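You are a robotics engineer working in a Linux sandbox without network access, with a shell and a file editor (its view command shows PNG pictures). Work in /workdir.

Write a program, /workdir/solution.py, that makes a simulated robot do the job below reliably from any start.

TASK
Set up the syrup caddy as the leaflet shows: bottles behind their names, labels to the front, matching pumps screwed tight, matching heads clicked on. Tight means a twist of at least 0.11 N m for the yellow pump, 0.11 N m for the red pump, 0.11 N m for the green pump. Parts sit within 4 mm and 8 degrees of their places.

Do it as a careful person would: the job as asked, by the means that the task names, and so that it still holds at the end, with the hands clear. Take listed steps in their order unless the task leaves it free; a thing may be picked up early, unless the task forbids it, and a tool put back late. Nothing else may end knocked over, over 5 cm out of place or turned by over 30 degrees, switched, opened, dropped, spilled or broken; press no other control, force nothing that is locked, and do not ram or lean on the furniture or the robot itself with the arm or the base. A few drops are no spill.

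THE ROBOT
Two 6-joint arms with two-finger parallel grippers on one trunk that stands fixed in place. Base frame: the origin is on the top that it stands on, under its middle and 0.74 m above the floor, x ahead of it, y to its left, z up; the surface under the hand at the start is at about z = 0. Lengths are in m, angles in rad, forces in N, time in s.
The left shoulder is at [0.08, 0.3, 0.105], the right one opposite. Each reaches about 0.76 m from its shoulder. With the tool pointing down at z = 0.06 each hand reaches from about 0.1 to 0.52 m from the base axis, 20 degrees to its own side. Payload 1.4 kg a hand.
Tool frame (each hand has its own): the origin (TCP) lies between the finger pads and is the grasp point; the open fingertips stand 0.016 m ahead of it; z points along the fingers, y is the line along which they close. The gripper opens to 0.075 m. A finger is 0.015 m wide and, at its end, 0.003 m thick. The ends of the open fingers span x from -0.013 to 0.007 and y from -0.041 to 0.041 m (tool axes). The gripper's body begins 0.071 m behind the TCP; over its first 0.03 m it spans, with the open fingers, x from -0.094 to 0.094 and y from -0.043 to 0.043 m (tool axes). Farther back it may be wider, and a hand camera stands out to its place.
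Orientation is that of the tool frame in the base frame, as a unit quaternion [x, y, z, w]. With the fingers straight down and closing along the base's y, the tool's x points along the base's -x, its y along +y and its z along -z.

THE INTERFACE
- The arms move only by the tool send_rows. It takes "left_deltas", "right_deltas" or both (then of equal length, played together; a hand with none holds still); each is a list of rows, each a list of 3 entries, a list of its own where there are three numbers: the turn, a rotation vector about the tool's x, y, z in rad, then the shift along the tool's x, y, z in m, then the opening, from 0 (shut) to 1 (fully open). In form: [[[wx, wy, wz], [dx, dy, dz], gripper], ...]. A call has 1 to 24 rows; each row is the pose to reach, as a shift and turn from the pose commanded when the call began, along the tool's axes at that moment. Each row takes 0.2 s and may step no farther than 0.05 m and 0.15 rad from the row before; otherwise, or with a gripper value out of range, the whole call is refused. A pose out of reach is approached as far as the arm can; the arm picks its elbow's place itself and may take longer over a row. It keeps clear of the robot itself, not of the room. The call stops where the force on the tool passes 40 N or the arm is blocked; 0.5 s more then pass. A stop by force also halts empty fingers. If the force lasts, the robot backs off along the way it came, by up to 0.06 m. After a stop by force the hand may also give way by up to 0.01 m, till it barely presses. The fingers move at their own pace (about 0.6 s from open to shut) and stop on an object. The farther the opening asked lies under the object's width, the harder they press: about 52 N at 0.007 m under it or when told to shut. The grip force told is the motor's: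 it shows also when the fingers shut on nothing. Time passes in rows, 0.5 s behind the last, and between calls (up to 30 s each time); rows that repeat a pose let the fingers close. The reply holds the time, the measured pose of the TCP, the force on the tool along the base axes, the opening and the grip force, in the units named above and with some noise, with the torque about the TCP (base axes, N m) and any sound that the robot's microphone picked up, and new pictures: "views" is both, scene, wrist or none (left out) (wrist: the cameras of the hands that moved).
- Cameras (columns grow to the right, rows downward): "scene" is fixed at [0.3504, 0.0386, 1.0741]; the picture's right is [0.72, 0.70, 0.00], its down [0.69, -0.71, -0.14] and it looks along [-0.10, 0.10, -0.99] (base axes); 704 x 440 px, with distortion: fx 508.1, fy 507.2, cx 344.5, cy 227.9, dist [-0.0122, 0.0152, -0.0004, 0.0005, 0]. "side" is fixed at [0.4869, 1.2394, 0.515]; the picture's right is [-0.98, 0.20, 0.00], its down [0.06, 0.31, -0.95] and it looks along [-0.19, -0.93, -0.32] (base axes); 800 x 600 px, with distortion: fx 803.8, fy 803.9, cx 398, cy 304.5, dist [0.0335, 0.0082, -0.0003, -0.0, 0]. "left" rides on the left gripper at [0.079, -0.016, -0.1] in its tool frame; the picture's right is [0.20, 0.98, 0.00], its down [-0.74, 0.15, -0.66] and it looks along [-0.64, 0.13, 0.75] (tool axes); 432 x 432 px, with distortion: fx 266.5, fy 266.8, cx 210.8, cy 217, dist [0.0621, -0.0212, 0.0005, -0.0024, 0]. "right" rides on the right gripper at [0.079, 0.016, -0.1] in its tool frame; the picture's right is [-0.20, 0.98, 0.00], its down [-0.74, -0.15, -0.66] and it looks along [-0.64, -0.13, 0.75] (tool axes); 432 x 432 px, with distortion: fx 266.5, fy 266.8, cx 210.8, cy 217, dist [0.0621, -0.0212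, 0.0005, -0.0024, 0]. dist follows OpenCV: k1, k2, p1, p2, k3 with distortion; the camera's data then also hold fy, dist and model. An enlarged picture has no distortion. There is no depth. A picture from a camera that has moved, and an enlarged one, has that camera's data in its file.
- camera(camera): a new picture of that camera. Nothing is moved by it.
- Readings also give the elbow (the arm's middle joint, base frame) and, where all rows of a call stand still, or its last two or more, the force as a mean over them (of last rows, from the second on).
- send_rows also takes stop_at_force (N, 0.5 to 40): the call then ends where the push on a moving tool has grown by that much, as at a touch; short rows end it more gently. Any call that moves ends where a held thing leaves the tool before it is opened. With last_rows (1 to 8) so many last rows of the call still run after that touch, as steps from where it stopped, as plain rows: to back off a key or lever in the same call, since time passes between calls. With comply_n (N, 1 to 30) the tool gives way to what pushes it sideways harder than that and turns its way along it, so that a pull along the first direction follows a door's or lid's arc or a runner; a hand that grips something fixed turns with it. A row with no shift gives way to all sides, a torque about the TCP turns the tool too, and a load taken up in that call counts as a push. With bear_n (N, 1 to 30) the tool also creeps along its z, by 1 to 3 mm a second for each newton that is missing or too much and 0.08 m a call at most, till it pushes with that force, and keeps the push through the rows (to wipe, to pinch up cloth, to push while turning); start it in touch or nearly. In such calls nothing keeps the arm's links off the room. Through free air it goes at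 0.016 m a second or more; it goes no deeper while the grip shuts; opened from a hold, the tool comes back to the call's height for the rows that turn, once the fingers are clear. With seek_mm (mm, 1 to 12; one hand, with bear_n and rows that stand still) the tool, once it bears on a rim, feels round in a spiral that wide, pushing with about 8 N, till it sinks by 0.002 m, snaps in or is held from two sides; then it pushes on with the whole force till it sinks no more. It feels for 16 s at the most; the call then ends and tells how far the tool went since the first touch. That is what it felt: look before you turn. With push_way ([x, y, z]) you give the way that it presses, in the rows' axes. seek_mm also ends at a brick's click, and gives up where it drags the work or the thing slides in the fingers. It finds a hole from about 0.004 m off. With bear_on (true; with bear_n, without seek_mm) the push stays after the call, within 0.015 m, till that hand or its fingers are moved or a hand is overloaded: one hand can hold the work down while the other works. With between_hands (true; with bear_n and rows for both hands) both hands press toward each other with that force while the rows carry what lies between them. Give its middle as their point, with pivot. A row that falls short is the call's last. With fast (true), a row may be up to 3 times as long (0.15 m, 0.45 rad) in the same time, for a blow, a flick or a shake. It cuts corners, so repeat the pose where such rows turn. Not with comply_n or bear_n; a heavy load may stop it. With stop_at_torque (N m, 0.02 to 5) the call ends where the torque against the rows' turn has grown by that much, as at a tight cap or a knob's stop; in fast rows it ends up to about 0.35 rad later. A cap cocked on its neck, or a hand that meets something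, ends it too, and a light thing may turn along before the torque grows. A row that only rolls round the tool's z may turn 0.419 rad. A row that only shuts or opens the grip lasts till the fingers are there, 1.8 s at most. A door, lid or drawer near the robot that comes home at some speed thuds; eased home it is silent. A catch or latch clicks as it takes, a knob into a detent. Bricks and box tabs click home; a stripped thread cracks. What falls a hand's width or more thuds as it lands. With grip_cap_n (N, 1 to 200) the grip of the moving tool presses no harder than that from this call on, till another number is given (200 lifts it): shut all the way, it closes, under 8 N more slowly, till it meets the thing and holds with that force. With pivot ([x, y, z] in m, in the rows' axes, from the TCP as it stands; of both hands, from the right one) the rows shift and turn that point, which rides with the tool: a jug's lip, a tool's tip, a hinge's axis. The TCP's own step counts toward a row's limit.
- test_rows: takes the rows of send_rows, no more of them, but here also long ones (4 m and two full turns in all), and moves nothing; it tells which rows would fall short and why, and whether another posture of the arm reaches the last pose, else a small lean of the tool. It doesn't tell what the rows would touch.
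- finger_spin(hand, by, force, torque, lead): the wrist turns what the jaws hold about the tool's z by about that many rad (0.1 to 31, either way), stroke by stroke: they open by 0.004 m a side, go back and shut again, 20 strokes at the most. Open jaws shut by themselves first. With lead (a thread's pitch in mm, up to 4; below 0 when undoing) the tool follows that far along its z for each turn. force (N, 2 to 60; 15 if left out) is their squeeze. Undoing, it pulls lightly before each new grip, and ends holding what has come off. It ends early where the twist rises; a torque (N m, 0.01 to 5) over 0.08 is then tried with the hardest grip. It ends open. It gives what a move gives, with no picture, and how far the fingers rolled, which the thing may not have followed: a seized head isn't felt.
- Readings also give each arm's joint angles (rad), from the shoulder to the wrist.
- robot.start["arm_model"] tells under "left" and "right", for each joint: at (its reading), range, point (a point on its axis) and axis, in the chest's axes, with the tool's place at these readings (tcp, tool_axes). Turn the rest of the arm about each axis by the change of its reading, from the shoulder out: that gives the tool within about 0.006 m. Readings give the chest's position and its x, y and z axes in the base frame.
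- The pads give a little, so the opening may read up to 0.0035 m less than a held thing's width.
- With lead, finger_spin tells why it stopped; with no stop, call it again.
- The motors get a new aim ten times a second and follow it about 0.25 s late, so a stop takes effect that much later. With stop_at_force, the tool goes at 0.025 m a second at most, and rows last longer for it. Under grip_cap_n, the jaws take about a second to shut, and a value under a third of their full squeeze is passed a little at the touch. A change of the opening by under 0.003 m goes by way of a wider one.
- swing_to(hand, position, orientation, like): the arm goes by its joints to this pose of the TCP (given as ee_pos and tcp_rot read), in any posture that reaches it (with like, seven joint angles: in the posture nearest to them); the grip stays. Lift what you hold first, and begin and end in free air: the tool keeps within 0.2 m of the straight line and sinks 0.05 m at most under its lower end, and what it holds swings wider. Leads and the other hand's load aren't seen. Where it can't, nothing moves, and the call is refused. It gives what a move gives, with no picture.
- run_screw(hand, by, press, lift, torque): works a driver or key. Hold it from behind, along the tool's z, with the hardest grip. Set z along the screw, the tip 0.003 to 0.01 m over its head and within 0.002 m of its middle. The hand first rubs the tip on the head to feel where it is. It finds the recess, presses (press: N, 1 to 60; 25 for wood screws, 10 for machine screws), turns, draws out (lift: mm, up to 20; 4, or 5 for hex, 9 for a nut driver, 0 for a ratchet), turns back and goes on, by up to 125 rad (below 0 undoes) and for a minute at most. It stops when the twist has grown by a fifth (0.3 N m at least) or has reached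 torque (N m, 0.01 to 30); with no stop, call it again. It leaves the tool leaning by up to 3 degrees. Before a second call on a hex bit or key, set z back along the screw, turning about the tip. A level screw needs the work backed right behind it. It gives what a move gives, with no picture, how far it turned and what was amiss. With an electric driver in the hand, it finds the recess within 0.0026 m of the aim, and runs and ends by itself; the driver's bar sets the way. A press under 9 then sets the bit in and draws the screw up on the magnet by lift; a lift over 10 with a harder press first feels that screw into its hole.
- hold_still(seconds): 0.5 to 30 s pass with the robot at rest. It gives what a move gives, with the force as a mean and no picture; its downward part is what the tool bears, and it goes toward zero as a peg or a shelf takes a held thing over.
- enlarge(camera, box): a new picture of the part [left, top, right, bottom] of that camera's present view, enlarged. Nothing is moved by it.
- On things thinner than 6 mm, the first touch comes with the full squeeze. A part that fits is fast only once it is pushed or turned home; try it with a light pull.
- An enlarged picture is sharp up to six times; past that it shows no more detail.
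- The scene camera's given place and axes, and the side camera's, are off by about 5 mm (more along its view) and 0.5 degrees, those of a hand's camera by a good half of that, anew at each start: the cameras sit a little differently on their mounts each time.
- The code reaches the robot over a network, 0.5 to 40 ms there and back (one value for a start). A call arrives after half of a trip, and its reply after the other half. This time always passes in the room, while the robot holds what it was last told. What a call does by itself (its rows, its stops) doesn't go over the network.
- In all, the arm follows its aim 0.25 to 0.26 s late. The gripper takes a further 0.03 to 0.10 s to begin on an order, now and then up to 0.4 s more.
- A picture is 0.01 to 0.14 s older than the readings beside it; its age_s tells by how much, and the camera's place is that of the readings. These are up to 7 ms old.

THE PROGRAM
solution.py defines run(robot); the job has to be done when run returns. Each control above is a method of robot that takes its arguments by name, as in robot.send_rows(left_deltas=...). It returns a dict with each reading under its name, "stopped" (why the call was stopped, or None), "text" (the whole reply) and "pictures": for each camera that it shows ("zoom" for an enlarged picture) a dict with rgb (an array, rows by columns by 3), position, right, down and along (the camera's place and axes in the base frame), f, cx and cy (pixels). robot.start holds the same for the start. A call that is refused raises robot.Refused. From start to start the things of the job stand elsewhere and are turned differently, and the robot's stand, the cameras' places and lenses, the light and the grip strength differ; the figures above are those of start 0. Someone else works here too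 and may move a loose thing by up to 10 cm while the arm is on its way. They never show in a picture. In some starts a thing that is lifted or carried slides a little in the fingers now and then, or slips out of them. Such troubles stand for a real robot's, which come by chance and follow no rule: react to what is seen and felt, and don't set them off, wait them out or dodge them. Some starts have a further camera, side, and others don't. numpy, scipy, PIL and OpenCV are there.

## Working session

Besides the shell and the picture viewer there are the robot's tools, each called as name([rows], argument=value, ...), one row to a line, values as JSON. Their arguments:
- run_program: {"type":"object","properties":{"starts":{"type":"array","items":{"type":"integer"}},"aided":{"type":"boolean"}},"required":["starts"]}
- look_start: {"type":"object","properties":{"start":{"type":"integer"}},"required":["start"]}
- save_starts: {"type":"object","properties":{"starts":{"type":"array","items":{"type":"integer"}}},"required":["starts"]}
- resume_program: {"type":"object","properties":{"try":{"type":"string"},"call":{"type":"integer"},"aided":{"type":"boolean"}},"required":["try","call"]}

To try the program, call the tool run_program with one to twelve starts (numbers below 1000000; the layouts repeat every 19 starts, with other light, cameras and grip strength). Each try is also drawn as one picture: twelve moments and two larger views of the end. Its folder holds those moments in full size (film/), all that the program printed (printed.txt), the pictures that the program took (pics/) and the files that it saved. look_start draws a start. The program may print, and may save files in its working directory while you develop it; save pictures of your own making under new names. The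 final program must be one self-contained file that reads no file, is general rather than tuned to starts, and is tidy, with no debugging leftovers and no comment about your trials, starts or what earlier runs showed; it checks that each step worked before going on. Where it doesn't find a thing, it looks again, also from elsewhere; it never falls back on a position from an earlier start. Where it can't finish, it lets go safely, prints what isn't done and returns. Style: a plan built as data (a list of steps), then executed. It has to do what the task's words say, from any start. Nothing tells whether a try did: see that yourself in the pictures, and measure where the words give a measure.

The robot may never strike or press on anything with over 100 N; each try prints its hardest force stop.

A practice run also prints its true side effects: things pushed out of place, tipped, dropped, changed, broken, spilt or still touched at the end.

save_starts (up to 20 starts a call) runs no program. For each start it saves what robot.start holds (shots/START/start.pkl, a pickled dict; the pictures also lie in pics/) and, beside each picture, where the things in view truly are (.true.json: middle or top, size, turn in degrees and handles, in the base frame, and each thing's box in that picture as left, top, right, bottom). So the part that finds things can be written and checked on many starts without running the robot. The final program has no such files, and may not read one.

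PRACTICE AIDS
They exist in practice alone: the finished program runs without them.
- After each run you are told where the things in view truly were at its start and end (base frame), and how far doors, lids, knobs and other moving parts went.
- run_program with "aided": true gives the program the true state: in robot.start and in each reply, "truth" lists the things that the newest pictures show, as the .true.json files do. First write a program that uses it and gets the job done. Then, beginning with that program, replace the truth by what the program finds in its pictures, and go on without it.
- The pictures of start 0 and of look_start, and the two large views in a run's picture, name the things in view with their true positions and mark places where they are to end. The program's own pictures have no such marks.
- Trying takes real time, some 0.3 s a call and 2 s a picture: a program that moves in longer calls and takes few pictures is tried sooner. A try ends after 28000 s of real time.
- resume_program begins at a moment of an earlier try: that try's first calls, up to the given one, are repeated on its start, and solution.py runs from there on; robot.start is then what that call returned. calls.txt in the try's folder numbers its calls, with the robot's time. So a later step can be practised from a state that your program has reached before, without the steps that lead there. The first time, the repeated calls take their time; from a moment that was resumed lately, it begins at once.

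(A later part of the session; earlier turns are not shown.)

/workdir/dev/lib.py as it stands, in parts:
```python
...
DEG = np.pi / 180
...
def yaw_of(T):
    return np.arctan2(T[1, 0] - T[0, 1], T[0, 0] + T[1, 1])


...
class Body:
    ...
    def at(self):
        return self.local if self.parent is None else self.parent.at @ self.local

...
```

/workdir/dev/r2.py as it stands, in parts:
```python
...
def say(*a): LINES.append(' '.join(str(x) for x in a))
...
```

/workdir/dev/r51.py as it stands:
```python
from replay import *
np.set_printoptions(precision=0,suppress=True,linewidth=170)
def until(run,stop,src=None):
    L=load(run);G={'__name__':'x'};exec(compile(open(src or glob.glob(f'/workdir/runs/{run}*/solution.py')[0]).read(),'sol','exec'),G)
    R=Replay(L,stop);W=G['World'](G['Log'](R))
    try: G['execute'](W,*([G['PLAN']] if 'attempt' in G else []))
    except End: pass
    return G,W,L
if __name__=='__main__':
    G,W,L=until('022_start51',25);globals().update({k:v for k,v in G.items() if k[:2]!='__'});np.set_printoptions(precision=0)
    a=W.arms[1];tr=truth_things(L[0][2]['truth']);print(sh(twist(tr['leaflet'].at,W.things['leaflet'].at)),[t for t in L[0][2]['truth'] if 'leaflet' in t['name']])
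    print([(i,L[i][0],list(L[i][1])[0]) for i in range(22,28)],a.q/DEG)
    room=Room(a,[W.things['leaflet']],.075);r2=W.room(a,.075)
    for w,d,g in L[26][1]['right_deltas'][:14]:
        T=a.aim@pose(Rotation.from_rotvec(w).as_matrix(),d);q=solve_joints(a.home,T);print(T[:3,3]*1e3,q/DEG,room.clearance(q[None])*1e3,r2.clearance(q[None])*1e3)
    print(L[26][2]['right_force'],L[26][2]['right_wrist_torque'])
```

View /workdir/runs/032_start138/pics/021_scene.png

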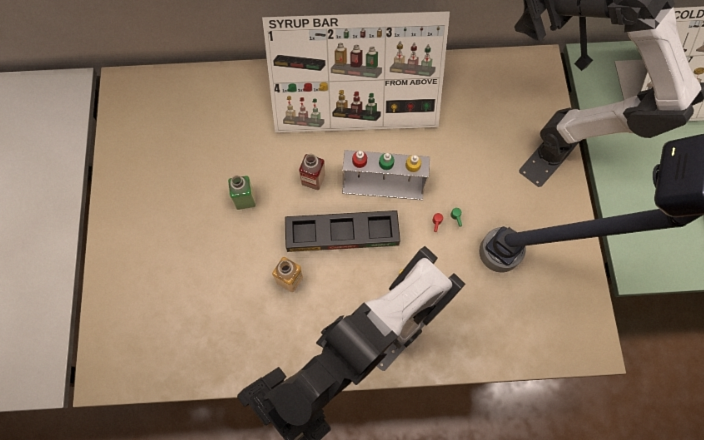

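View /workdir/runs/032_start138/pics/009_scene.png

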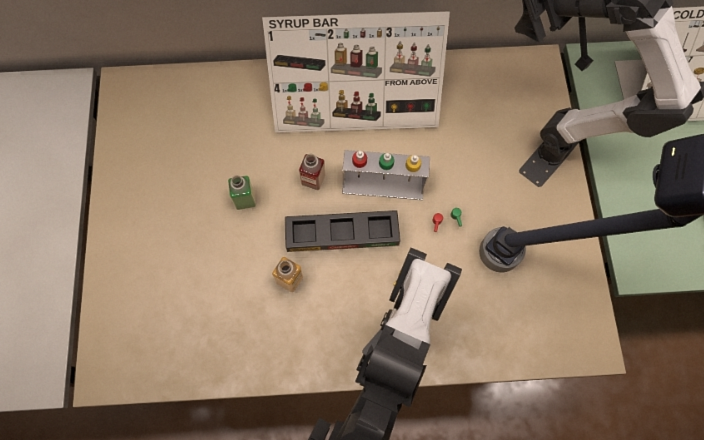

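```bash
cd /workdir; grep -v "label" runs/032_start138/say.txt | sed -n 24,90p | cut -c1-170; cat dev/src/30_vision.py | sed -n 150,309p
```

```text
 #49 [4.3 3.5 -0.4] c94 s14 gb81 rb62 yb88 gp90 rp27 f91 | 
 #52 [0.5 -0.9 0 ] c95 s57 gb82 rb81 yb82 gp96 rp9 f96 | 
 #56 [-2.2 0.8 0.7] c95 s21 gb89 rb73 yb80 gp98 rp25 f79 | 
 #112 [-0 0 -0] f68 | yh[0.14 0.19 0.21 0.25 0.19 0.19 0.16] d[0.1 -0 0 0 0 0 ] e[-247.5 -427.5 -0.4 -135.4]
 #114 [-0 0 -0] f68 | yh[0.15 0.21 0.18 0.21 0.13 0.13 0.13] d[0 -0 0 0 0 0] e[-247.4 -427.5 -0.4 -135.4]
TROUBLE the yellow head is not where it was thought to be
STEP free the left hand 115
STEP free the right hand 115
STEP look the table over 116
 search leaflet leaflet 0.97 [478 -17 -0];
 out of place red pump 0.39
 out of place yellow pump 0.3
 out of place red pump 0.39
 out of place yellow pump 0.3
 search red pump pump 0.52 stand [378 89 112];
 search yellow pump pump 0.47 stand [286 7 113];
 search yellow head head 0.65 [-128 -213 -0]; left-si 0.60 [-139 -227 12]; right-s 0.47 [-118 -206 12]; upturne 0.39 [-114 -237 21];
 search red pump pump 0.50 stand [378 89 112];
 search yellow pump pump 0.49 stand [286 7 113];
 #139 [1.4 0.5 1.8] c87 s32 gb73 rb81 yb88 gp98 f86 | 
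 search red pump pump 0.58 stand [379 91 112];
 search yellow pump pump 0.78 stand [282 5 113];
STEP get the red head within reach 141
STEP get the green head within reach 144
STEP get the yellow head within reach 147
 #149 [0 0 0] yh13 f11 | 
 search yellow head
 #155 [-0 0 -0] f99 | yh[0.02 0.20 0.20 0.12 0.18 0.16 0.18] d[-0 -0 0 -0 -0 -0] e[-266.6 -409.5 -0.1 -135.3]
 #157 [-0 0 -0] f99 | yh[0.02 0.20 0.16 0.18 0.17 0.20 0.16] d[-0 0 -0 -0 -0 -0] e[-266.6 -409.5 -0.1 -135.3]
TROUBLE the yellow head is not where it was thought to be
STEP free the left hand 158
STEP free the right hand 158
STEP look the table over 159
 search leaflet leaflet 0.97 [476 -16 0];
 search yellow head head 0.67 [-128 -214 -0]; left-si 0.62 [-141 -226 12]; right-s 0.52 [-118 -206 12]; upturne 0.45 [-122 -230 21];
STEP get the yellow head within reach 170
 #172 [0 0 0] yh14 f35 | 
 search yellow head
 #181 [-0 0 -0] f99 | yh[0.03 0.17 0.17 0.16 0.17 0.17 0.16] d[-0 0 -0 -0 -0 -0] e[-262.9 -413.3 -0.1 -135.1]
 #183 [-0 0 -0] f99 | yh[0.03 0.17 0.19 0.17 0.17 0.17 0.17] d[-0 0 -0 -0 -0 -0] e[-262.9 -413.3 -0.1 -135.1]
TROUBLE the yellow head is not where it was thought to be
STEP free the left hand 184
STEP free the right hand 184
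STEP look the table over 185
 search leaflet leaflet 0.98 [476 -16 0];
 search yellow head head 0.57 [-126 -216 -0]; left-si 0.65 [-140 -227 12]; right-s 0.49 [-119 -205 12]; upturne 0.44 [-123 -229 21];
STEP get the yellow head within reach 196
 #198 [-0 0 -0] yh40 f97 | 
 search yellow head
TROUBLE no hand can take the yellow head to its place
STEP free the left hand 202
STEP free the right hand 202
STEP look the table over 202
 search leaflet leaflet 0.97 [476 -16 0];
STEP get the yellow head within reach 211
TROUBLE no hand can take the yellow head to its place
STEP free the left hand 211
STEP free the right hand 211
STEP look the table over 211
 search leaflet leaflet 0.97 [476 -16 0];
STEP stand the yellow bottle behind its name 220
 #222 [-0.2 -1.2 0.6] c83 gb86 f99 | yb[0.87 0.87 0.72 0.87] d[0 -0.8 0.1 -0.1 -0.1 0.9] e[-0.2 0.8 -0.1 0.7]
 #225 [-0.1 -1.4 0.2] c85 f99 | yb[0.81 0.81 0.81 0.65] d[-0.2 0.1 0 -0 0 0.1] e[-0.4 0.9 -0.1 0.8]
 #230 [-0.2 -0.2 -0 ] c79 gb62 f93 | yb[0.84 0.81 0.74 0.84] d[-0.2 -0.1 -0.3 -0 -0 -0 ] e[-1.3 1.2 -0.1 0.9]
 #233 [0 1.6 -0.2] s23 gb100 rp91 f83 | yb[0.81 0.81 0.79 0.74] d[-0.1 0 -0 0 -0.1 0 ] e[-0.5 1.7 -0.3 0.7] c[0.80 0.82 0.45 0.82] d[-0.1 -0.2 0 -0 -0 -0.1] e[0.3 1.1 -0.
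 #239 [-0 -0.1 -0.1] s30 gb90 rp91 f86 | yb[0.81 0.81 0.72 0.72] d[-0.1 -0 0 0 -0 0.1] e[-0.1 1.5 0.1 1.1] c[0.83 0.61 0.85 0.85] d[0 0 -0 -0 -0 -0] e[0.3 1.2 -0.4 0.3]
 #247 [-0.1 -0.6 -0.6] c90 s38 gb91 rb78 rp89 f99 | yb[0.90 0.83 0.90 0.90] d[0 0.2 0.5 -0.4 0.1 0.1] e[-0.7 3.1 0.1 1.4]
            points, normals, paints, trusts, parts = thing.outline(eye, gap, blockers)
            left = np.ones(len(points), bool)
            for view in sharpest:
                pixels = view.pixels(self.camera, points)
                use = left & view.inside(pixels, 4)
                left &= ~use
                if not use.any():
                    continue
                P, N = points[use], normals[use]
                depth = (P - eye) @ self.camera[:3, 2]
                scale = view.f / depth / norm((N @ self.camera[:3, :3])[:, :2], axis=1)
                J = np.zeros((len(P), 6 * len(self.things) + 6))
                J[:, :6] = -np.c_[N, np.cross(P - eye, N)]
                J[:, 6 * i:6 * i + 6] = np.c_[N, np.cross(P - thing.at[:3, 3], N)]
                noise = np.hypot(0.45, 0.00012 * scale)
                unsure = 3 * np.sqrt(((J @ self.doubt) * J).sum(1)) + 0.0015
                reach = np.maximum(span * np.minimum(unsure * scale, self.reach * view.f), 4 * noise)
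                found = view.edges(pixels[use], image_normals(self.camera, N), paints[use], reach.max())
                self.batches.append(dict(name=thing.name, J=J * scale[:, None], edges=found, noise=noise, reach=reach,
                                         trust=trusts[use], part=parts[use], view=view, points=P, normals=N, scale=scale))
        return bool(self.batches)

    def solve(self, prior, moved):
        """A robust least-squares step; each round picks the edge nearest to where the outline then lies."""
        step = np.zeros(len(moved))
        for tight in (0.6, 0.45, 0.35, 0.28, 0.22):
            A, b = prior.copy(), -prior @ moved
            for batch in self.batches:
                offsets, likeness, steep = batch['edges']
                width = np.maximum(tight * batch['reach'], 1.5 * batch['noise'])
                miss = offsets - (batch['J'] @ step)[:, None]
                merit = likeness * steep ** 0.5 / (1 + (miss / width[:, None]) ** 2)
                pick = np.arange(len(miss)), merit.argmax(1)
                batch['miss'], batch['like'] = miss[pick], likeness[pick]
                weight = batch['trust'] * batch['like'] / (1 + (miss[pick] / width) ** 2) ** 2 / batch['noise'] ** 2 / 6
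                A += (batch['J'].T * weight) @ batch['J']
                b += (batch['J'].T * weight) @ offsets[pick]
            step = np.linalg.solve(A, b)
        self.covariance = inv(A)
        names = np.concatenate([[batch['name']] * len(batch['miss']) for batch in self.batches])
        trust, like, miss, noise = (np.concatenate([batch[key] for batch in self.batches])
                                    for key in ('trust', 'like', 'miss', 'noise'))
        for name in set(names):
            mine = trust * (names == name)
            self.support[name] = mine @ ((like > 0.35) & (abs(miss) < 3 * noise)) / max(mine.sum(), LEAST_POINTS)
        self.merit = trust @ (np.minimum(like / 0.5, 1) / (1 + (miss / noise / 2.5) ** 4)) / max(trust.sum(), LEAST_POINTS)
        return step


def sharpest_view(views, camera, point):
    """The most enlarged view that shows the point."""
    return max(views, key=lambda view: view.f * view.inside(view.pixels(camera, point)))


def likely_poses(view, camera, thing, others, starts, doubt, keep=3):
    """Of the poses that doubt scatters round each start, a few different ones that agree best with the view."""
    eye, random, found = camera[:3, 3], np.random.default_rng(0), []
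    scale = view.f / norm(starts[0][:3, 3] - eye)
    marks = np.vstack([solid.points[::5] for solid in thing.solids()])
    width = np.sqrt(np.linalg.eigvalsh(doubt[:3, :3]).max()) * scale
    for start in starts:
        near = view.around(view.pixels(camera, place(start, marks)), 4 * width + 30)
        points, normals, paints, trusts, _ = thing.moved(start).outline(eye, max(5 / scale, 0.002), others)
        use = near.inside(near.pixels(camera, points), -10)
        use &= np.cumsum(use) % (use.sum() // 160 + 1) == 0
        if not use.any():
            continue
        points, normals, paints, trusts = points[use], image_normals(camera, normals[use]), paints[use], trusts[use]
        nudges = np.zeros((1, 6))
        for share, count in ((1.3, 900), (0.4, 400), (0.15, 300)):
            nudges = np.resize(nudges, (count, 6)) + share * random.multivariate_normal(np.zeros(6), doubt, count)
            pixels = near.pixels(camera, place(nudge(start, nudges) @ inv(start), points))
            blur = 2.0 ** np.clip(np.floor(np.log2(0.3 * share * width)), 0, 3)
            scores = near.agreement(pixels, normals, paints, blur) @ trusts / max(trusts.sum(), LEAST_POINTS)
            best = distinct(pixels, scores, 2 * blur, 12)
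            nudges = nudges[best]
        found += [(score, nudge(start, way)) for score, way in zip(scores[best], nudges)]
    if not found:
        return []
    scores, poses = map(np.array, zip(*found))
    return list(poses[distinct(view.pixels(camera, place(poses, marks)), scores, max(3, 0.001 * scale), keep)])


def open_pixels(view, camera, things):
    """A mask of the view that leaves out its rim and these things."""
    mask = np.zeros(view.size[::-1], np.uint8)
    mask[2:-2, 2:-2] = 1
    for thing in things:
        for solid in thing.solids():
            points = place(thing.at, solid.middle + (solid.points - solid.middle) * (1 + solid.radius / solid.half.min()))
            depths = (points - camera[:3, 3]) @ camera[:3, 2]
            if (depths > 0.02).sum() > 2:
                hull = cv2.convexHull(view.pixels(camera, points[depths > 0.02]).astype(np.int32))
                cv2.fillConvexPoly(mask, hull, 0)
                cv2.polylines(mask, [hull], True, 0, int(0.008 * view.f / depths.max()) + 1)
    return mask


def sweep(view, camera, thing, spots, stances, step, mask, keep):
    """Of all the stances at all the spots, a step apart, a few different ones whose outlines agree best with the view."""
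    eye, found = camera[:3, 3], []
    distance = np.median(norm(spots - eye, axis=1))
    blur = max(np.round(0.45 * step * view.f / distance), 1)
    cells = np.floor(spots[:, :2] / (0.18 * distance)) @ [1, 1000]
    for cell in np.unique(cells):
        mine = spots[cells == cell]
        middle = mine.mean(0)
        for stance in stances:
            points, normals, paints, trusts, _ = thing.moved(shift(middle) @ stance).outline(eye, step)
            use = slice(None, None, len(points) // 70 + 1)
            pixels = view.pixels(camera, points[use] + (mine - middle)[:, None])
            weights = mask[view.nearest(pixels)] * trusts[use]
            agreed = (view.agreement(pixels, image_normals(camera, normals[use]), paints[use], blur) * weights).sum(1)
            scores = agreed / (0.7 * weights.sum(1) + 0.3 * trusts[use].sum())
            found += [(scores[k], shift(mine[k]) @ stance) for k in np.argsort(-scores)[:3]]
    scores, poses = map(np.array, zip(*found))
    marks = view.pixels(camera, place(poses, thing.solids()[0].points[::4]))
    return list(poses[distinct(marks, scores, 2.5 * step * view.f / distance, keep)])


def sweep_print(view, camera, thing, spots, stances, step, mask, keep):
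    """Like sweep, for the leaflet: the poses in which its face covers most fine print and least plain ground."""
    grey = logs(view.smooth).mean(2)
    busy = cv2.blur((abs(grey - cv2.GaussianBlur(grey, (0, 0), 2.5)) > 0.03).astype(np.float32), (7, 7))
    busy = np.where(mask, np.minimum(busy / 0.3, 1) - 0.4, 0.15)
    face = thing.parts[0].centre + thing.parts[0].half * np.mgrid[-0.93:0.93:14j, 0:1, -0.9:0.9:10j].reshape(3, -1).T
    poses = pose(p=spots)[:, None] @ stances
    poses = poses[(poses[..., :3, 1] * unit(spots)[:, None]).sum(-1) > 0]
    scores = np.concatenate([busy[view.nearest(view.pixels(camera, place(some, face)))].sum(1) for some in np.array_split(poses, 20)])
    return list(poses[distinct(place(poses, face[::9]), scores, 2.5 * step, keep)])


def distinct(pixels, scores, apart, count):
    """Indices of the best sets of pixels that lie some way from each other."""
    chosen, order = [], np.argsort(-scores)[:40 * count]
    while len(order) and len(chosen) < count:
        chosen.append(order[0])
        order = order[norm(pixels[order] - pixels[order[0]], axis=-1).mean(1) > apart]
    return chosen


def aim_camera(view, camera, things, others, reach, roll):
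    """The camera turned, within reach and roll (rad), so that the things' outlines agree best with the view."""
    eye = camera[:3, 3]
    rows = [thing.outline(eye, 8 * norm(thing.at[:3, 3] - eye) / view.f,
                          [other for other in things if other is not thing] + list(others)) for thing in things]
    points, normals, paints, trusts = (np.concatenate([row[k] for row in rows]) for k in range(4))
    use = view.inside(view.pixels(camera, points), -0.5 * reach * view.f)
    if not use.any():
        return camera
    use &= np.cumsum(use) % (use.sum() // 350 + 1) == 0
    blur = max(1.5, round(reach * view.f / 12))
    steps = np.arange(-reach, reach * 1.01, 1.5 * blur / view.f)
    rolls = np.linspace(-roll, roll, 2 * int(roll * 120 / blur) + 1) if roll * 120 >= blur else [0.0]
    turns = np.stack(np.meshgrid(steps, steps, rolls), -1).reshape(-1, 3)
    turns = Rotation.from_rotvec(turns).as_matrix()
    local = ((points[use] - eye) @ camera[:3, :3]) @ turns
    pixels = local[..., :2] / np.maximum(local[..., 2:], 1e-3) * view.f + view.centre
    score = view.agreement(pixels, image_normals(camera, normals[use]), paints[use], blur) @ trusts[use]
    return camera @ pose(turns[score.argmax()])
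```

```bash
cd /workdir; python3 - <<'E'
import glob,re,collections,numpy as np
first=collections.defaultdict(list)
for f in sorted(glob.glob('runs/03[012]_*/say.txt')):
    step=None;prev=''
    for l in open(f):
        if l.startswith('STEP'): step=l.split()[1]
        m=re.match(r' search (\w+ (bottle|head|pump)) ?(.*)',l)
        if m:
            ms=[(float(x.group(2)),x.group(1),x.group(3)) for x in re.finditer(r'([\w\- ]+?) (\d\.\d\d) ([^;]*);',m.group(3))]
            best=max(ms) if ms else (0,'','')
            if step=='find': first[m.group(2)].append((best[0],f[5:17],best[2]))
            elif m.group(2)!='pump': print(f[5:17],step,m.group(1),best)
for k,v in first.items(): print(k,len(v),np.percentile([x[0] for x in v],[5,10,25,50]),sorted(v)[:14])
E
```

```text
030_start125 look red head (0.99, 'head', '[134 0 0]')
030_start125 get red head (0.97, 'head', '[132 2 0]')
030_start139 look green head (0.96, ' upturne', '[244 -96 21]')
030_start139 get green head (0.84, ' upturne', '[241 -100 21]')
030_start139 get green head (0.62, ' right-s', '[148 -155 11]')
030_start139 get green head (0.61, ' left-si', '[147 -154 12]')
030_start139 look green head (0.97, ' right-s', '[167 -160 12]')
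030_start139 get green head (0.99, ' right-s', '[166 -160 12]')
030_start139 get green head (0.86, 'head', '[195 -133 0]')
030_start139 get green head (0.95, 'head', '[194 -133 -0]')
031_start122 look red head (0.99, 'head', '[422 34 0]')
031_start122 get red head (0.97, 'head', '[426 31 -0]')
031_start122 look green head (0.99, 'head', '[417 34 0]')
031_start122 get green head (1.0, 'head', '[419 31 -0]')
031_start129 look green head (0.19, 'head', 'green pump [355 -70 144]')
031_start129 look green head (0.18, 'head', 'green pump [356 -68 152]')
031_start129 look green head (0.3, ' left-si', '[513 140 12]')
031_start129 look green head (0.24, 'head', '[529 166 -0]')
031_start129 look green head (0.43, 'left-si', '[514 164 12]')
031_start129 look green head (0.23, 'head', '[181 79 -0]')
031_start129 look green head (0, '', '')
031_start129 look green head (0, '', '')
031_start129 look green head (0.41, ' upturne', '[-75 -91 21]')
031_start129 look green head (0.08, 'left-si', '[557 180 12]')
031_start129 look green head (0, '', '')
031_start129 look green head (0.18, 'head', 'green pump [351 -68 136]')
031_start129 look green head (0.18, 'head', 'green pump [354 -69 149]')
031_start129 look green head (0.12, 'left-si', '[520 155 12]')
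031_start129 look green head (0.89, 'head', '[-68 -87 0]')
031_start129 get green head (0.95, 'head', '[-69 -86 0]')
031_start158 look yellow head (0.64, 'head', '[164 275 0]')
031_start158 get yellow head (0.82, 'head', '[165 273 0]')
032_start133 look green bottle (0.64, 'lying b', '[351 80 24]')
032_start133 stand green bottle (0.8, ' lying b', '[350 81 24]')
032_start133 look yellow head (0.74, 'head', '[175 122 0]')
032_start133 get yellow head (0.96, 'head', '[176 121 -1]')
032_start136 look green head (0.99, 'head', '[226 36 0]')
032_start136 get green head (1.0, 'head', '[228 36 -0]')
032_start138 look yellow head (0.65, 'head', '[-128 -213 -0]')
032_start138 get yellow head (0, '', '')
032_start138 look yellow head (0.67, 'head', '[-128 -214 -0]')
032_start138 get yellow head (0, '', '')
032_start138 look yellow head (0.65, ' left-si', '[-140 -227 12]')
032_start138 get yellow head (0, '', '')
032_start141 look red head (0.89, 'head', '[127 6 0]')
032_start141 get red head (0.95, 'head', '[126 7 -0]')
032_start146 look green head (0.99, 'head', '[87 -43 -1]')
032_start146 get green head (0.98, 'head', '[81 -42 0]')
032_start148 look yellow head (0.84, 'head', '[86 -3 0]')
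032_start148 get yellow head (0.88, 'head', '[87 -3 0]')
032_start149 look red head (0.97, 'head', '[136 139 0]')
032_start149 get red head (0.95, 'head', '[136 138 0]')
032_start150 look yellow head (0.95, 'head', '[143 145 0]')
032_start150 get yellow head (0.88, 'head', '[143 145 0]')
bottle 121 [0.   0.49 0.72 0.79] [(0, '030_start125', ''), (0, '030_start125', ''), (0, '031_start137', ''), (0, '031_start137', ''), (0, '031_start137', ''), (0, '032_start135', ''), (0, '032_start135', ''), (0.3, '031_start137', '[503 295 -0]'), (0.43, '030_start139', '[442 212 -0]'), (0.47, '030_start139', '[442 212 0]'), (0.47, '031_start137', '[489 296 -0]'), (0.48, '031_start137', '[490 293 -0]'), (0.49, '030_start117', '[526 281 -0]'), (0.63, '031_start137', '[421 180 0]')]
pump 122 [0.     0.241  0.8225 0.88  ] [(0, '030_start125', ''), (0, '030_start125', ''), (0, '030_start125', ''), (0, '030_start139', ''), (0, '030_start139', ''), (0, '030_start139', ''), (0, '030_start139', ''), (0, '030_start139', ''), (0, '030_start139', ''), (0, '031_start137', ''), (0, '031_start137', ''), (0, '031_start137', ''), (0.23, '031_start137', 'yellow bottle [386 432 113]'), (0.34, '031_start137', 'yellow bottle [379 431 117]')]
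head 122 [0.1715 0.452  0.79   0.98  ] [(0, '030_start120', ''), (0, '031_start158', ''), (0, '032_start149', ''), (0.16, '032_start149', 'red pump [350 22 142]'), (0.17, '032_start149', 'red pump [345 21 137]'), (0.17, '032_start149', 'yellow pump [227 -15 137]'), (0.17, '032_start149', 'yellow pump [231 -13 143]'), (0.2, '030_start120', 'yellow pump [251 44 139]'), (0.21, '031_start158', 'yellow pump [258 48 138]'), (0.21, '031_start158', 'yellow pump [263 49 140]'), (0.22, '030_start120', 'yellow pump [255 46 141]'), (0.28, '031_start129', 'yellow pump [298 -87 146]'), (0.45, '032_start149', '[66 98 -1]'), (0.47, '032_start138', '[-126 -226 0]')]
```

```bash
cd /workdir; grep -v "label" runs/032_start133/say.txt | grep -n "TROUBLE\|STEP\|search\|out of" | sed -n 14,80p | cut -c1-170; cat dev/p13.py; cat dev/p1.py | head -40; cat dev/src/50_paths.py | sed -n 1,75p
```

```text
14: search red head head 0.99 [163 -92 -0];
15: search yellow head head 0.60 [111 15 0];
16:STEP read the names on the caddy 15
21:STEP get the yellow head within reach 26
27:STEP get the red head within reach 113
28:STEP get the green head within reach 116
29:STEP stand the yellow bottle behind its name 119
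39:STEP stand the red bottle behind its name 163
46:STEP stand the green bottle behind its name 194
50:TROUBLE the left arm was stopped: stopped in row 16 (left hand): the held thing left the tool; the commanded pose is now the measured one
51:STEP free the left hand 207
52:STEP free the right hand 209
53:STEP look the table over 209
54: search leaflet leaflet 0.88 [459 -61 -0];
55: search green bottle lying b 0.64 [351 80 24];
56:STEP stand the green bottle behind its name 220
58: search green bottle bottle 0.33 [313 48 -0]; lying b 0.80 [350 81 24];
59:TROUBLE no hand can take the green bottle to its place
60:STEP free the left hand 227
61:STEP free the right hand 227
62:STEP look the table over 227
63: search leaflet leaflet 0.90 [459 -61 -0];
64:STEP stand the green bottle behind its name 236
65:TROUBLE no hand can take the green bottle to its place
66:STEP free the left hand 236
67:STEP free the right hand 236
68:STEP look the table over 236
69: search leaflet leaflet 0.90 [458 -60 0];
70:STEP stand the green bottle behind its name 245
71:TROUBLE no hand can take the green bottle to its place
72:STEP free the left hand 245
73:STEP free the right hand 245
74:STEP look the table over 245
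75: search leaflet leaflet 0.94 [459 -60 -0];
76:STEP stand the green bottle behind its name 254
77:TROUBLE no hand can take the green bottle to its place
78:STEP free the left hand 254
79:STEP free the right hand 254
80:STEP look the table over 254
81: search leaflet leaflet 0.90 [458 -60 0];
82:STEP put the yellow pump into its bottle 263
90:STEP screw the yellow pump tight 292
101:STEP put the red pump into its bottle 358
111:STEP screw the red pump tight 397
122:STEP click the yellow head on 457
125:TROUBLE the yellow head is not where it was thought to be
126:STEP free the left hand 466
127:STEP free the right hand 467
128:STEP look the table over 467
129: search leaflet leaflet 0.93 [458 -59 -0];
130: search yellow head head 0.74 [175 122 0]; left-si 0.41 [183 128 12]; right-s 0.40 [169 111 12]; upturne 0.55 [175 122 21];
131:STEP get the yellow head within reach 478
133: search yellow head head 0.96 [176 121 -1]; left-si 0.45 [181 130 12]; right-s 0.49 [181 115 12]; upturne 0.60 [174 122 21];
139:STEP click the red head on 573
147:STEP click the yellow head on 608
155:STEP look the caddy over 644
156: search leaflet leaflet 0.93 [458 -60 -0];
157:STEP park the left arm 654
158:STEP park the right arm 654
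from p1 import *
rs=np.random.default_rng(int(sys.argv[1]))
for st in FALLEN:
  out=[];t0=time.time()
  for k in rs.integers(0,19,6):
    W=setup(k);kind=st.split()[-1];t=W.things['red '+kind]
    if kind!='bottle':
        for c in COLOURS: b=W.things[c+' bottle'];b.local=seat_pose(W,b)
    sp=W.free_spots(t,W);mid=(t.at[:3,3]+W.things['caddy'].at[:3,3])/2;sp=sp[np.argsort(norm(sp-mid,axis=1))[:40]]
    t.stance=st;t.local=upright(sp[rs.integers(len(sp))],rs.uniform(0,7))@FALLEN[st]
    m=direct_move(W,t,*errand(W,t));s=''
    if m is None:
        m=detour(W,t,*errand(W,t));s='D'
        if m: t.local=m.target;m=direct_move(W,t,*errand(W,t))
    g=lambda T:np.arcsin(T[:3,2]@np.cross(T[:3,1],UP))/DEG
    out.append(s+('---' if m is None else '%s%.0f>%.0f/%.1f'%(m.arm.hand[0],g(m.source@m.grasp),g(m.target@m.grasp),m.cost)))
  print(st,out,round(time.time()-t0),flush=True)
import sys,pickle,time,copy,os;os.chdir('/workdir');sys.path.insert(0,'dev')
import lib
from lib import *
from lay import layout
exec(open('dev/harness.py').read())
np.set_printoptions(precision=2,suppress=True,linewidth=170)
def f(m): return '---------' if m is None else '%s%.0f/%.1f'%(m.arm.hand[0],np.arcsin((m.grasp[:3,2]@np.cross(m.grasp[:3,1],UP)))/DEG,m.cost)+(lambda g:'(b%.0f)'%(g*1000) if g<.02 else '')(m.arm.guard_gap(m.arm.joints(m.source@m.grasp)[None])[0])+('o%.0f'%(m.opening*1e3) if .045<m.opening<.067 and m.opening!=.052 else '')
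def follow(a,path,*x,**y): a.q=path[-1];a.correct(0)
Arm.follow=follow;World.make_ready=lambda W,a:W.trained.add(a);Arm.allows=lambda a,q:True;lib.search=lambda *a:None;World.view=lambda *a:None
def setup(k):
    W=World(Fake(pickle.load(open(f'shots/{k}/start.pkl','rb'))));seed(W,layout(k%19).values());W.things['leaflet'].local=W.things['leaflet'].local@shift(0,-.009,0)
    th=W.things;W.things={'leaflet':th['leaflet']};raise_hands(W,None);W.things=th
    for a in W.arms: W.park(a)
    W.slots=dict(zip(COLOURS,(-.09,0,.09)));return W
if __name__=='__main__':
  for k in map(int,sys.argv[1:]):
    W=setup(k);t0=time.time();S=['']
    def aside(W,t,m): S[0]+=' [%s %s]'%(t.name[0],f(m));t.local=m.target
    lib.shift_aside=aside
    for c in COLOURS:
        try: free_head(W,f'{c} head')
        except Trouble as e: S[0]+=str(e)
    for kind in('bottle','pump','head'):
        S[0]+=' |'
        for c in COLOURS:
            t=W.things[f'{c} {kind}'];m=direct_move(W,t,*errand(W,t))
            if m is None:
                m=detour(W,t,*errand(W,t))
                if m: aside(W,t,m);m=direct_move(W,t,*errand(W,t))
            if kind=='head' or S[0][-1]==']' or m is None or m.cost>3: S[0]+=' '+f(m)
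            t.local=raised(seat_pose(W,t),-.006*(kind=='pump'))
            if kind=='pump': a,g,h=stroke_for(W,t);S[0]+=' %s%.0f/%.0f'%(a.hand[0],lean_of(-g)/DEG,np.ptp(h)/DEG)
    print('%2d'%k,S[0],'%.0fs'%(time.time()-t0),flush=True)


# ---------------------------------------------------------------- keeping clear, and finding paths

def beads(*lines):
    """Spheres (x, y, z, radius; mm) strung along lines, each given by its two ends and their number."""
    return np.vstack([np.linspace(a, b, count) for a, b, count in lines]) * MM


FINGER_BEADS = beads(((5, 1.5, 14.5, 1.5), (2, 5, -22, 5), 6), ((-5, 1.5, 14.5, 1.5), (-35, 4, -22, 4), 6),
                     ((-1, 8, -32, 8), (-4, 13, -48, 13), 2), ((-42, 5, -32, 6), (-84, 10, -54, 9), 4),
                     ((-14, 4, -8, 4), (-32, 11, -46, 11), 3))
LINK_BEADS = {
    1: beads(((0, 0, 0.0, 46), (0, 0, 264, 46), 5)),
    2: beads(((40, 0, 60, 42), (245, 0, 60, 42), 5)),
    3: beads(((0, 0, 0, 42), (0, 0, -74, 38), 3), ((40, 0, -74, 36), (72, 0, -74, 37), 2)),
    6: beads(*[((x, -48, -71, 16), (x, 48, -71, 16), 5) for x in (-80, -55, -30, -4)],
             ((-44, 0, -112, 33), (-44, 0, -140, 33), 2), ((-80, 0, -100, 20), (-80, 0, -110, 20), 1),
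             ((0, 0, -122, 14), (60, 0, -110, 20), 4)),
}
CAMERA_BEAD = beads(((0, 0, -8, 24), (0, 0, -8, 24), 1))
LOAD_BEADS = {
    'bottle': beads(*[((x, y, 8, 8), (x, y, 83, 8), 6) for x in (-17.5, 0, 17.5) for y in (-17.5, 0, 17.5) if x or y],
                    ((0, 0, 108, 17), (0, 0, 108, 17), 1)),
    'pump': beads(((0, 0, -89, 3), (0, 0, -26, 3), 10), ((0, 0, -15, 8), (0, 0, -7, 8), 2),
                  *[((x, y, 6, 6), (x, y, 14, 6), 2) for x, y in ((-11, 0), (11, 0), (0, -11), (0, 11))]),
    'head': beads(((0, 0, 11, 11), (0, 0, 11, 11), 1), ((0, -16, 16, 4), (0, -32, 16, 4), 3)),
}
FAR = 0.05
FLATTEST = 100 * DEG


class Room:
    """What one arm, with its opening and its load, has to keep clear of; floor is a height that the hand stays above.

    leeway lets the hand come nearer to the robot's own body, where the robot is then asked whether it allows that.
    """

    def __init__(self, arm, things, opening, load=None, hold=None, floor=0.0, leeway=0.0):
        self.arm, self.floor, self.leeway = arm, floor, leeway
        self.things = [(inv(thing.at), thing.solids()) for thing in things]
        jaw = FINGER_BEADS + [0, opening / 2, 0, 0]
        hand = [LINK_BEADS[6], jaw, jaw * [1, -1, 1, 1], self.carried(arm.camera.local, CAMERA_BEAD)]
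        if load is not None:
            hand.append(self.carried(hold, LOAD_BEADS[load.kind]))
        self.beads = {**LINK_BEADS, 6: np.vstack(hand)}
        self.radii = np.concatenate([spheres[:, 3] for spheres in self.beads.values()])

    @staticmethod
    def carried(at, spheres):
        return np.c_[place(at, spheres[:, :3]), spheres[:, 3]]

    def clearance(self, q):
        """The least gap, up to FAR, in each of these postures; below zero also where the joints can't do it."""
        gaps, able = np.full(len(q), -1.0), (slack(q) > 0) & (q[:, 1:4].sum(1) > FLATTEST)
        if not able.any():
            return gaps
        frames = self.arm.frames(q[able])
        centres = np.concatenate([place(frames[k], spheres[:, :3]) for k, spheres in self.beads.items()], 1)
        points, radii = centres.reshape(-1, 3), np.tile(self.radii, len(centres))
        hand = len(self.beads[6])
        free = points[:, 2] - radii
        free.reshape(len(centres), -1)[:, -hand:] -= self.floor
        for back, solids in self.things:
            local = place(back, points)
            for solid in solids:
                near = np.flatnonzero((abs(local - solid.centre) < solid.half + 0.046 + FAR).all(1))
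                if len(near):
                    free[near] = np.minimum(free[near], solid.distance(local[near]) - radii[near])
        own = place(inv(frames[1]), centres[:, -hand:])
        own[..., 2] -= np.clip(own[..., 2], 0, 0.264)
        body = norm(own, axis=-1) - self.radii[-hand:] - 0.05
        overhead = place(inv(frames[0]), frames[4][:, None, :3, 3])[..., 0]
        free = np.c_[free.reshape(len(centres), -1), 3 * body, 3 * (overhead - 0.035), self.arm.guard_gap(q[able], self.leeway)]
        gaps[able] = np.minimum(free.min(1), FAR)
```

```bash
cd /workdir; ls runs/032_start133/pics | awk -F_ '$1>=209 && $1<=228' | grep png | tr '\n' ' '; sed -n 75,163p dev/src/50_paths.py; sed -n 1,30p dev/src/20_shapes.py; grep -n "FALLEN" -A8 dev/src/20_shapes.py | sed -n 1,40p
```

```text
214_left.png 215_zoom.png 218_left.png 219_zoom.png 221_left.png 222_zoom.png 227_left.png 228_zoom.png         gaps[able] = np.minimum(free.min(1), FAR)
        return gaps


def find_path(room, start, goal, postures, bounds, scale, margin, rounds, rises=()):
    """Postures along a clear way between two points of some space, or None.

    postures turns points into joint angles; scale turns their differences into metres, roughly.
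    Where the straight way is blocked, each of the rises is tried at both ends, and then random ways.
    """
    ends = np.array([start, goal])
    given = np.maximum(room.clearance(postures(ends)), -0.02) - 0.001
    random = np.random.default_rng(0)

    def line(a, b):
        return np.linspace(a, b, int(norm((b - a) * scale) / 0.008) + 2)

    def clear(a, b):
        """The part of the line from a toward b that is clear."""
        points = line(a, b)
        needed = np.minimum((given + 0.3 * np.maximum(norm((points[:, None] - ends) * scale, axis=-1) - 0.01, 0)).min(1), margin)
        for first in range(0, len(points), 24):
            bad = np.flatnonzero(room.clearance(postures(points[first:first + 24])) < needed[first:first + 24])
            if len(bad):
                return points[:first + bad[0]], False
        return points, True

    def grow(tree, toward):
        nearest = min(tree, key=lambda branch: norm((branch[-1] - toward) * scale))
        points, whole = clear(nearest[-1], toward)
        if len(points) > 2 or whole:
            tree.append(nearest + [points[-1] if whole else points[int(0.8 * (len(points) - 1))]])
        return whole

    trees = [[start]], [[goal]]
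    met = grow(trees[0], goal) and grow(trees[1], goal)
    for rise in rises:
        met = met or grow(trees[0], start + rise) and grow(trees[1], goal + rise) and grow(trees[0], goal + rise)
    for turn in range(rounds):
        if met:
            break
        mine, other = trees[turn % 2], trees[1 - turn % 2]
        count, wild = len(mine), random.uniform(*bounds)
        grow(mine, ends[turn % 2] + (wild - ends[turn % 2]) * random.choice([0.15, 0.4, 1, 1]))
        met = len(mine) > count and grow(other, mine[-1][-1])
    if not met:
        return None
    way = trees[0][-1] + trees[1][-1][-2::-1]
    for _ in range(40 * (len(way) > 3)):
        points = np.vstack([line(a, b)[:-1] for a, b in zip(way, way[1:])] + [goal])
        legs = np.concatenate([np.full(len(line(a, b)) - 1, k) for k, (a, b) in enumerate(zip(way, way[1:]))] + [[len(way) - 2]])
        i, j = np.sort(random.integers(0, len(points), 2))
        if legs[i] < legs[j] and clear(points[i], points[j])[1]:
            way = way[:legs[i] + 1] + [points[i], points[j]] + way[legs[j] + 1:]
    return postures(np.vstack([line(a, b) for a, b in zip(way, way[1:])]))


def joint_path(room, start, goal, margin, rounds=400):
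    """A way from one posture to another."""
    low, high = np.minimum(start, goal), np.maximum(start, goal)
    bounds = (np.minimum(low, [low[0] - 0.4, -0.9, 0.7, 0.2, -0.3, low[5] - 0.5]),
              np.maximum(high, [high[0] + 0.4, 0.6, 1.9, 1.5, 0.3, high[5] + 0.5]))
    return find_path(room, start, goal, lambda q: q, bounds, np.array([0.35, 0.35, 0.35, 0.25, 0.17, 0.12]), margin, rounds)


def load_path(room, thing, hold, start, goal, margin, rounds=400):
    """A way for a held thing. An upright bottle stays so; its points are heading, reach, height and twist."""
    arm, foot = room.arm, room.arm.home[:3, 3] * [1, 1, 0]
    ends = arm.joints(np.array([start, goal]) @ inv(hold))
    if slack(ends[1]) < 0 or np.isnan(ends).any():
        return None
    if thing.stance != 'bottle':
        return joint_path(room, *ends, margin, rounds)

    def postures(points):
        heading, reach, height, turn = points.T
        spots = foot + np.c_[reach * np.cos(heading), reach * np.sin(heading), height]
        return arm.joints(upright(spots, heading + turn - across) @ inv(hold))

    def point(at):
        x, y, z = at[:3, 3] - foot
        return np.array([np.arctan2(y, x), np.hypot(x, y), z, wrap(yaw_of(at) + across - np.arctan2(y, x))])

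    across = np.arctan2(-hold[1, 0], hold[1, 1])
    ends = np.array([point(start), point(goal)])
    low, high = ends.min(0), ends.max(0)
    bounds = [low[0] - 0.4, 0.14, low[2], -2.0], [high[0] + 0.4, high[1] + 0.06, 0.24, 2.0]
    rises = np.outer([0.03, 0.1, 0.14, 0.17], [0, 0, 1, 0])
    return find_path(room, *ends, postures, bounds, np.array([0.35, 1, 1, 0.12]), margin, rounds, rises)


# ---------------------------------------------------------------- shapes of the things

PAINTS = ('yellow', 'red', 'green', 'dark', 'white', 'any')
COLOURS = PAINTS[:3]
OWN = 'own'


class Solid:
    """The convex hull of some points (mm), swollen by a radius. Without a paint it only hides and blocks."""

    def __init__(self, points, paint=None, radius=0.0, trust=1.0, foot=None, turned=False):
        points = np.asarray(points, float) * MM
        self.centre, self.half = (points.max(0) + points.min(0)) / 2, np.ptp(points, axis=0) / 2 + radius * MM
        self.corner = self.half[0] if turned else radius * MM
        hull = ConvexHull(points)
        self.points = points[hull.vertices]
        self.planes = np.unique(hull.equations.round(6), axis=0) - [0, 0, 0, radius * MM]
        self.paint, self.radius, self.trust = paint, radius * MM, trust
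        self.foot = -np.inf if foot is None else foot * MM
        self.middle = self.points.mean(0)
        self.reach = norm(self.points - self.middle, axis=1).max() + self.radius

    def rim(self, eye):
        """Starts and ends of the pieces of the silhouette from that eye."""
        ahead = unit(self.middle - eye)
        across = unit(np.cross(ahead, [0.31, 0.57, 0.76]))
        rays = self.points - eye
        flat = rays @ np.c_[across, np.cross(ahead, across)] / np.maximum(rays @ ahead, 1e-3)[:, None]
137:FALLEN = {
138-    'lying bottle': pose(rot(1, 90 * DEG), (-0.066, 0, 0.0246)),
139-    'lying pump': pose(rot(1, 87 * DEG), (-0.0125, 0, 0.017)),
140-    'left-side head': pose(rot(0, 13 * DEG) @ rot(1, 90 * DEG), (-0.0104, 0, 0.0119)),
141-    'right-side head': pose(rot(0, 13 * DEG) @ rot(1, -90 * DEG), (0.0104, 0, 0.0119)),
142-    'upturned head': pose(rot(1, 180 * DEG), (0, 0, 0.0208)),
143-}
144-
145-
--
162:        return FALLEN.get(self.stance, np.eye(4))
163-
164-    def resting(self, at):
165-        """That pose of it, rid of any lean that its stance doesn't have."""
166-        return level(at @ inv(self.rest())) @ self.rest()
167-
168-    def solids(self):
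169-        return [part for part in self.parts if isinstance(part, Solid)]
170-
```

View /workdir/runs/032_start133/pics/227_left.png

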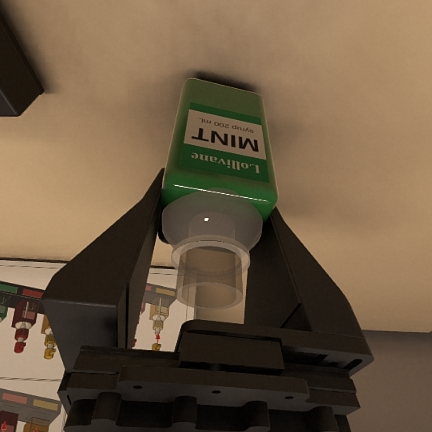

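```bash
cd /workdir; sed -n 95,136p dev/src/20_shapes.py; grep -n "def tool_pose" -A10 dev/src/10_geom.py; grep -n "def allows" -A16 dev/src/40_arm.py; grep -n "def guard_gap" -A14 dev/src/40_arm.py
```

```text
BOTTLE_HEIGHT = 0.124
COLLAR_HEIGHT = 0.020
TUBE_LENGTH = 0.092
PUMP_LOOSE = 0.116
PUMP_TIGHT = 0.110
HEAD_SEAT = 0.0355
HEAD_HEIGHT = 0.021
STAND_HEIGHT = 0.112
STAND_PITCH = 0.062
LEAFLET_LEAN = 30 * DEG

SHAPES = {
    'caddy': [block((-135, 135), (-40, 40), (0, 36), 'dark', 1.5, foot=5)]
    + [patch((x - 27.2, x + 27.2), (-27.2, 27.2), 35.8, 'any', trust=0.3) for x in (-90, 0, 90)]
    + [plate((x - 36, x + 36), -40.3, (9.6, 32), 'any', trust=0.5, least=0.25) for x in (-90, 0, 90)],
    'bottle': [block((-24.6, 24.6), (-24.6, 24.6), (0.3, 90), OWN, 6.0, trust=0.5),
               lathe([(22, 90), (14, 106)]), lathe([(13, 106), (13, 124)], 'any', trust=0.3),
               ring(16.5, 109.7, 'any', trust=0.5), ring(13, 124, 'any', trust=0.5), ring(10.5, 124, 'any', trust=0.5),
               Frame([(-21, -24.7, 85), (21, -24.7, 85), (24.7, -21, 85), (24.7, 21, 85), (21, 24.7, 85),
                      (-21, 24.7, 85), (-24.7, 21, 85), (-24.7, -21, 85)], OWN, trust=0.5, least=0.85)],
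    'pump': [lathe([(17.3, 0), (17.3, 18.5), (15.8, 20)], OWN),
             lathe([(8.5, 20), (8.5, 35.5)], 'any', trust=0.5),
             lathe([(4.5, 35.5), (4.5, 44), (3, 46)], 'any', trust=0.5),
             lathe([(8.5, 0), (8.5, -12), (2.75, -24)]),
             lathe([(2.75, -24), (2.75, -89), (1.8, -92)], 'any', sides=16)],
    'head': [lathe([(11.9, 0), (11.9, 19), (10.3, 20.8)], OWN),
             block((-3.8, 3.8), (-35.9, -8), (12.3, 19.2), OWN, 1.5), ring(6, 0, 'any', facing=-1, least=0.5)],
    'stand': [block((-100, 100), (-25, 25), (109, 112), 'any'), block((-100, 100), (-40, 40), (0, 3), 'any'),
              block((-100, -97), (-25, 25), (3, 109), 'any'), block((97, 100), (-25, 25), (3, 109), 'any')],
    'leaflet': [block((-210, 210), (0, 3), (0, 305), 'white')],
    'wall': [block((-1500, 1500), (115, 300), (0, 900))],
    'foot': [lathe([(42, 0), (42, 140)]), block((-40, 40), (-100, 100), (0, 6))],
    'post': [lathe([(50, 0), (50, 105)]), lathe([(34, 105), (34, 150)])],
    'pole': [lathe([(24, 0), (24, 900)], sides=12)],
    'upper arm': [block((-38, 38), (-45, 45), (-35, 300))],
    'forearm': [block((-35, 280), (-40, 40), (-35, 95))],
    'wrist': [block((-35, 102), (-36, 36), (-38, 38)), block((-35, 50), (-40, 40), (30, 108))],
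    'hand': [block((-94, 10), (-62, 62), (-88, -50)), block((-76, -12), (-32, 32), (-170, -85)),
             block((-50, 8), (-52, 52), (-50, 16)), block((-15, 105), (-36, 36), (-132, -85))],
}

# How things rest on the table after a fall, each about the point where it is best taken.
187:    def allows(self, tool):
188-        """Whether the robot would let the hand take this pose, and one a little worse."""
189-        around = self.joints(pose(p=rot(2, np.arange(8) * np.pi / 4) @ [0.003, 0, 0]) @ tool)
190-        gaps = np.nan_to_num(self.guard_gap(around), nan=1.0)
191-        rows = {f'{self.hand}_deltas': self.rows(self.nominal(np.nan_to_num(around[[gaps.argmin()]])))}
192-        return gaps.min() > 0.05 or 'no clear posture' not in self.robot.test_rows(**rows)['text']
193-
194-    def rest(self, trail):
195-        """Set the aim anew, where the hand is or else back along its trail, after a call that has left it unknown."""
196-        here = self.nominal(np.clip(self.q + self.lead.parts[:, 0], LOWEST + 0.01, HIGHEST - 0.01))
197-        self.lead.way = np.zeros(6)
198-        for aim in [here, *trail[::-1]]:
199-            try:
200-                self.read(self.robot.swing_to(hand=self.hand, position=aim[:3, 3].tolist(),
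201-                                              orientation=Rotation.from_matrix(aim[:3, :3]).as_quat().tolist()))
202-            except self.robot.Refused:
203-                continue
181:    def guard_gap(self, q, leeway=0.0):
182-        """About how far these postures are from those that the robot forbids, or has refused before."""
183-        points = place(self.nominal(q), GUARDED)[:, None]
184-        gaps = (norm(np.maximum(abs(points - CORES) - CORE_SIZES, 0), axis=-1) - KEPT_OFF).min((1, 2)) + leeway
185-        return np.minimum(gaps, norm(points - place(self.refused, GUARDED), axis=-1).max(-1).min(-1, initial=1) - 0.008)
186-
187-    def allows(self, tool):
188-        """Whether the robot would let the hand take this pose, and one a little worse."""
189-        around = self.joints(pose(p=rot(2, np.arange(8) * np.pi / 4) @ [0.003, 0, 0]) @ tool)
190-        gaps = np.nan_to_num(self.guard_gap(around), nan=1.0)
191-        rows = {f'{self.hand}_deltas': self.rows(self.nominal(np.nan_to_num(around[[gaps.argmin()]])))}
192-        return gaps.min() > 0.05 or 'no clear posture' not in self.robot.test_rows(**rows)['text']
193-
194-    def rest(self, trail):
195-        """Set the aim anew, where the hand is or else back along its trail, after a call that has left it unknown."""
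```

```bash
cd /workdir/dev; cat > r59.py <<'E'
from r51 import *
import pickle
G,W,L=until('032_start133',227);globals().update({k:v for k,v in G.items() if k[:2]!='__'})
S={n:(t.at,t.stance) for n,t in W.things.items()}
pickle.dump((S,[a.q for a in W.arms],W.slots),open('/workdir/dev/s133.pkl','wb'))
for n,t in W.things.items(): print(n,t.stance,t.at[:3,3]*1e3,round(yaw_of(t.at)/DEG))
import cv2
for i in range(209,220):
    if 'scene' in L[i][2]['pictures']: cv2.imwrite('/workdir/dev/m.png',cv2.resize(L[i][2]['pictures']['scene']['rgb'][80:330,220:520,::-1],None,fx=2.5,fy=2.5))
E
timeout 570 python3 r59.py 2>&1 | tail -13
```

```text
Could not stand the green bottle behind its name: no hand can take the green bottle to its place. 227
leaflet leaflet [458.82 -60.5   -0.1 ] -140
caddy caddy [272.2  119.48  -0.4 ] -134
stand stand [ 267.83 -104.86   -0.07] 51
red bottle bottle [271.93 120.65   9.76] -134
yellow bottle bottle [334.24 185.56   9.94] -136
green pump pump [ 267.44 -103.74  111.96] 51
red pump pump [306.26 -55.47 112.12] 51
yellow pump pump [ 227.37 -152.2   112.13] 51
green head head [  33.06 -113.59    0.23] -125
red head head [163.06 -92.74  -0.29] -92
yellow head head [103.6  135.13   0.11] -120
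green bottle lying bottle [349.74  80.57  24.47] -139
```

View /workdir/dev/m.png

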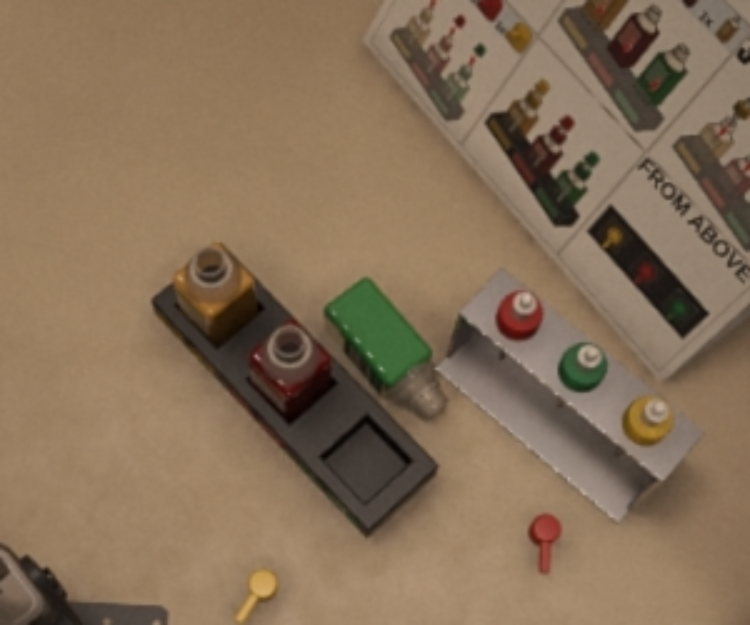

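```bash
cd /workdir; grep -n "def tool_pose" -A8 dev/src/*.py | cut -d- -f2- | head -12;  grep -n "^def fingers" -A14 dev/src/*.py | head -20
```

```text
dev/src/40_arm.py:56:def tool_pose(p, yaw, tilt):
57-    """Fingers down, closing level and across the heading yaw, and tilted forward along it."""
58-    return pose(rot(2, yaw) @ rot(1, -np.asarray(tilt)) @ TOOL[:3, :3], p)
59-
60-
61-class Trouble(Exception):
62-    """A step can't go on as planned."""
63-
64-
dev/src/20_shapes.py:208:def fingers(opening):
dev/src/20_shapes.py-209-    """The fingers and their rails as the hand's camera sees them."""
dev/src/20_shapes.py-210-    tip = [(-6.2, 0, 16), (-6.2, 2, 16), (6, 0, 16), (6, 2.8, 16), (-40.3, 1, -25), (-40.3, 3, -25), (6.4, 1, -25),
dev/src/20_shapes.py-211-           (6.4, 10, -25), (4.4, 10, -25)]
dev/src/20_shapes.py-212-    root = [(-34, 1, -18), (-34, 5, -18), (6.4, 1, -18), (6.4, 9, -18), (-70, 2, -55), (-70, 12, -55), (9, 2, -55),
dev/src/20_shapes.py-213-            (9, 24, -55)]
dev/src/20_shapes.py-214-    parts = [block((-94, 12), (-70, 70), (-85, -53))]
dev/src/20_shapes.py-215-    for side in (-1, 1):
dev/src/20_shapes.py-216-        tip_at, root_at = ((np.array(points) + [0, opening / MM / 2, 0]) * [1, side, 1] for points in (tip, root))
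dev/src/20_shapes.py-217-        parts += [Solid(tip_at, 'dark', foot=-16), Solid(root_at)]
dev/src/20_shapes.py-218-    return parts
dev/src/20_shapes.py-219-
dev/src/20_shapes.py-220-
dev/src/20_shapes.py-221-def hidden(eye, points, things, margin=0.001):
dev/src/20_shapes.py-222-    """Whether any of the things stands between the eye and each point."""
```

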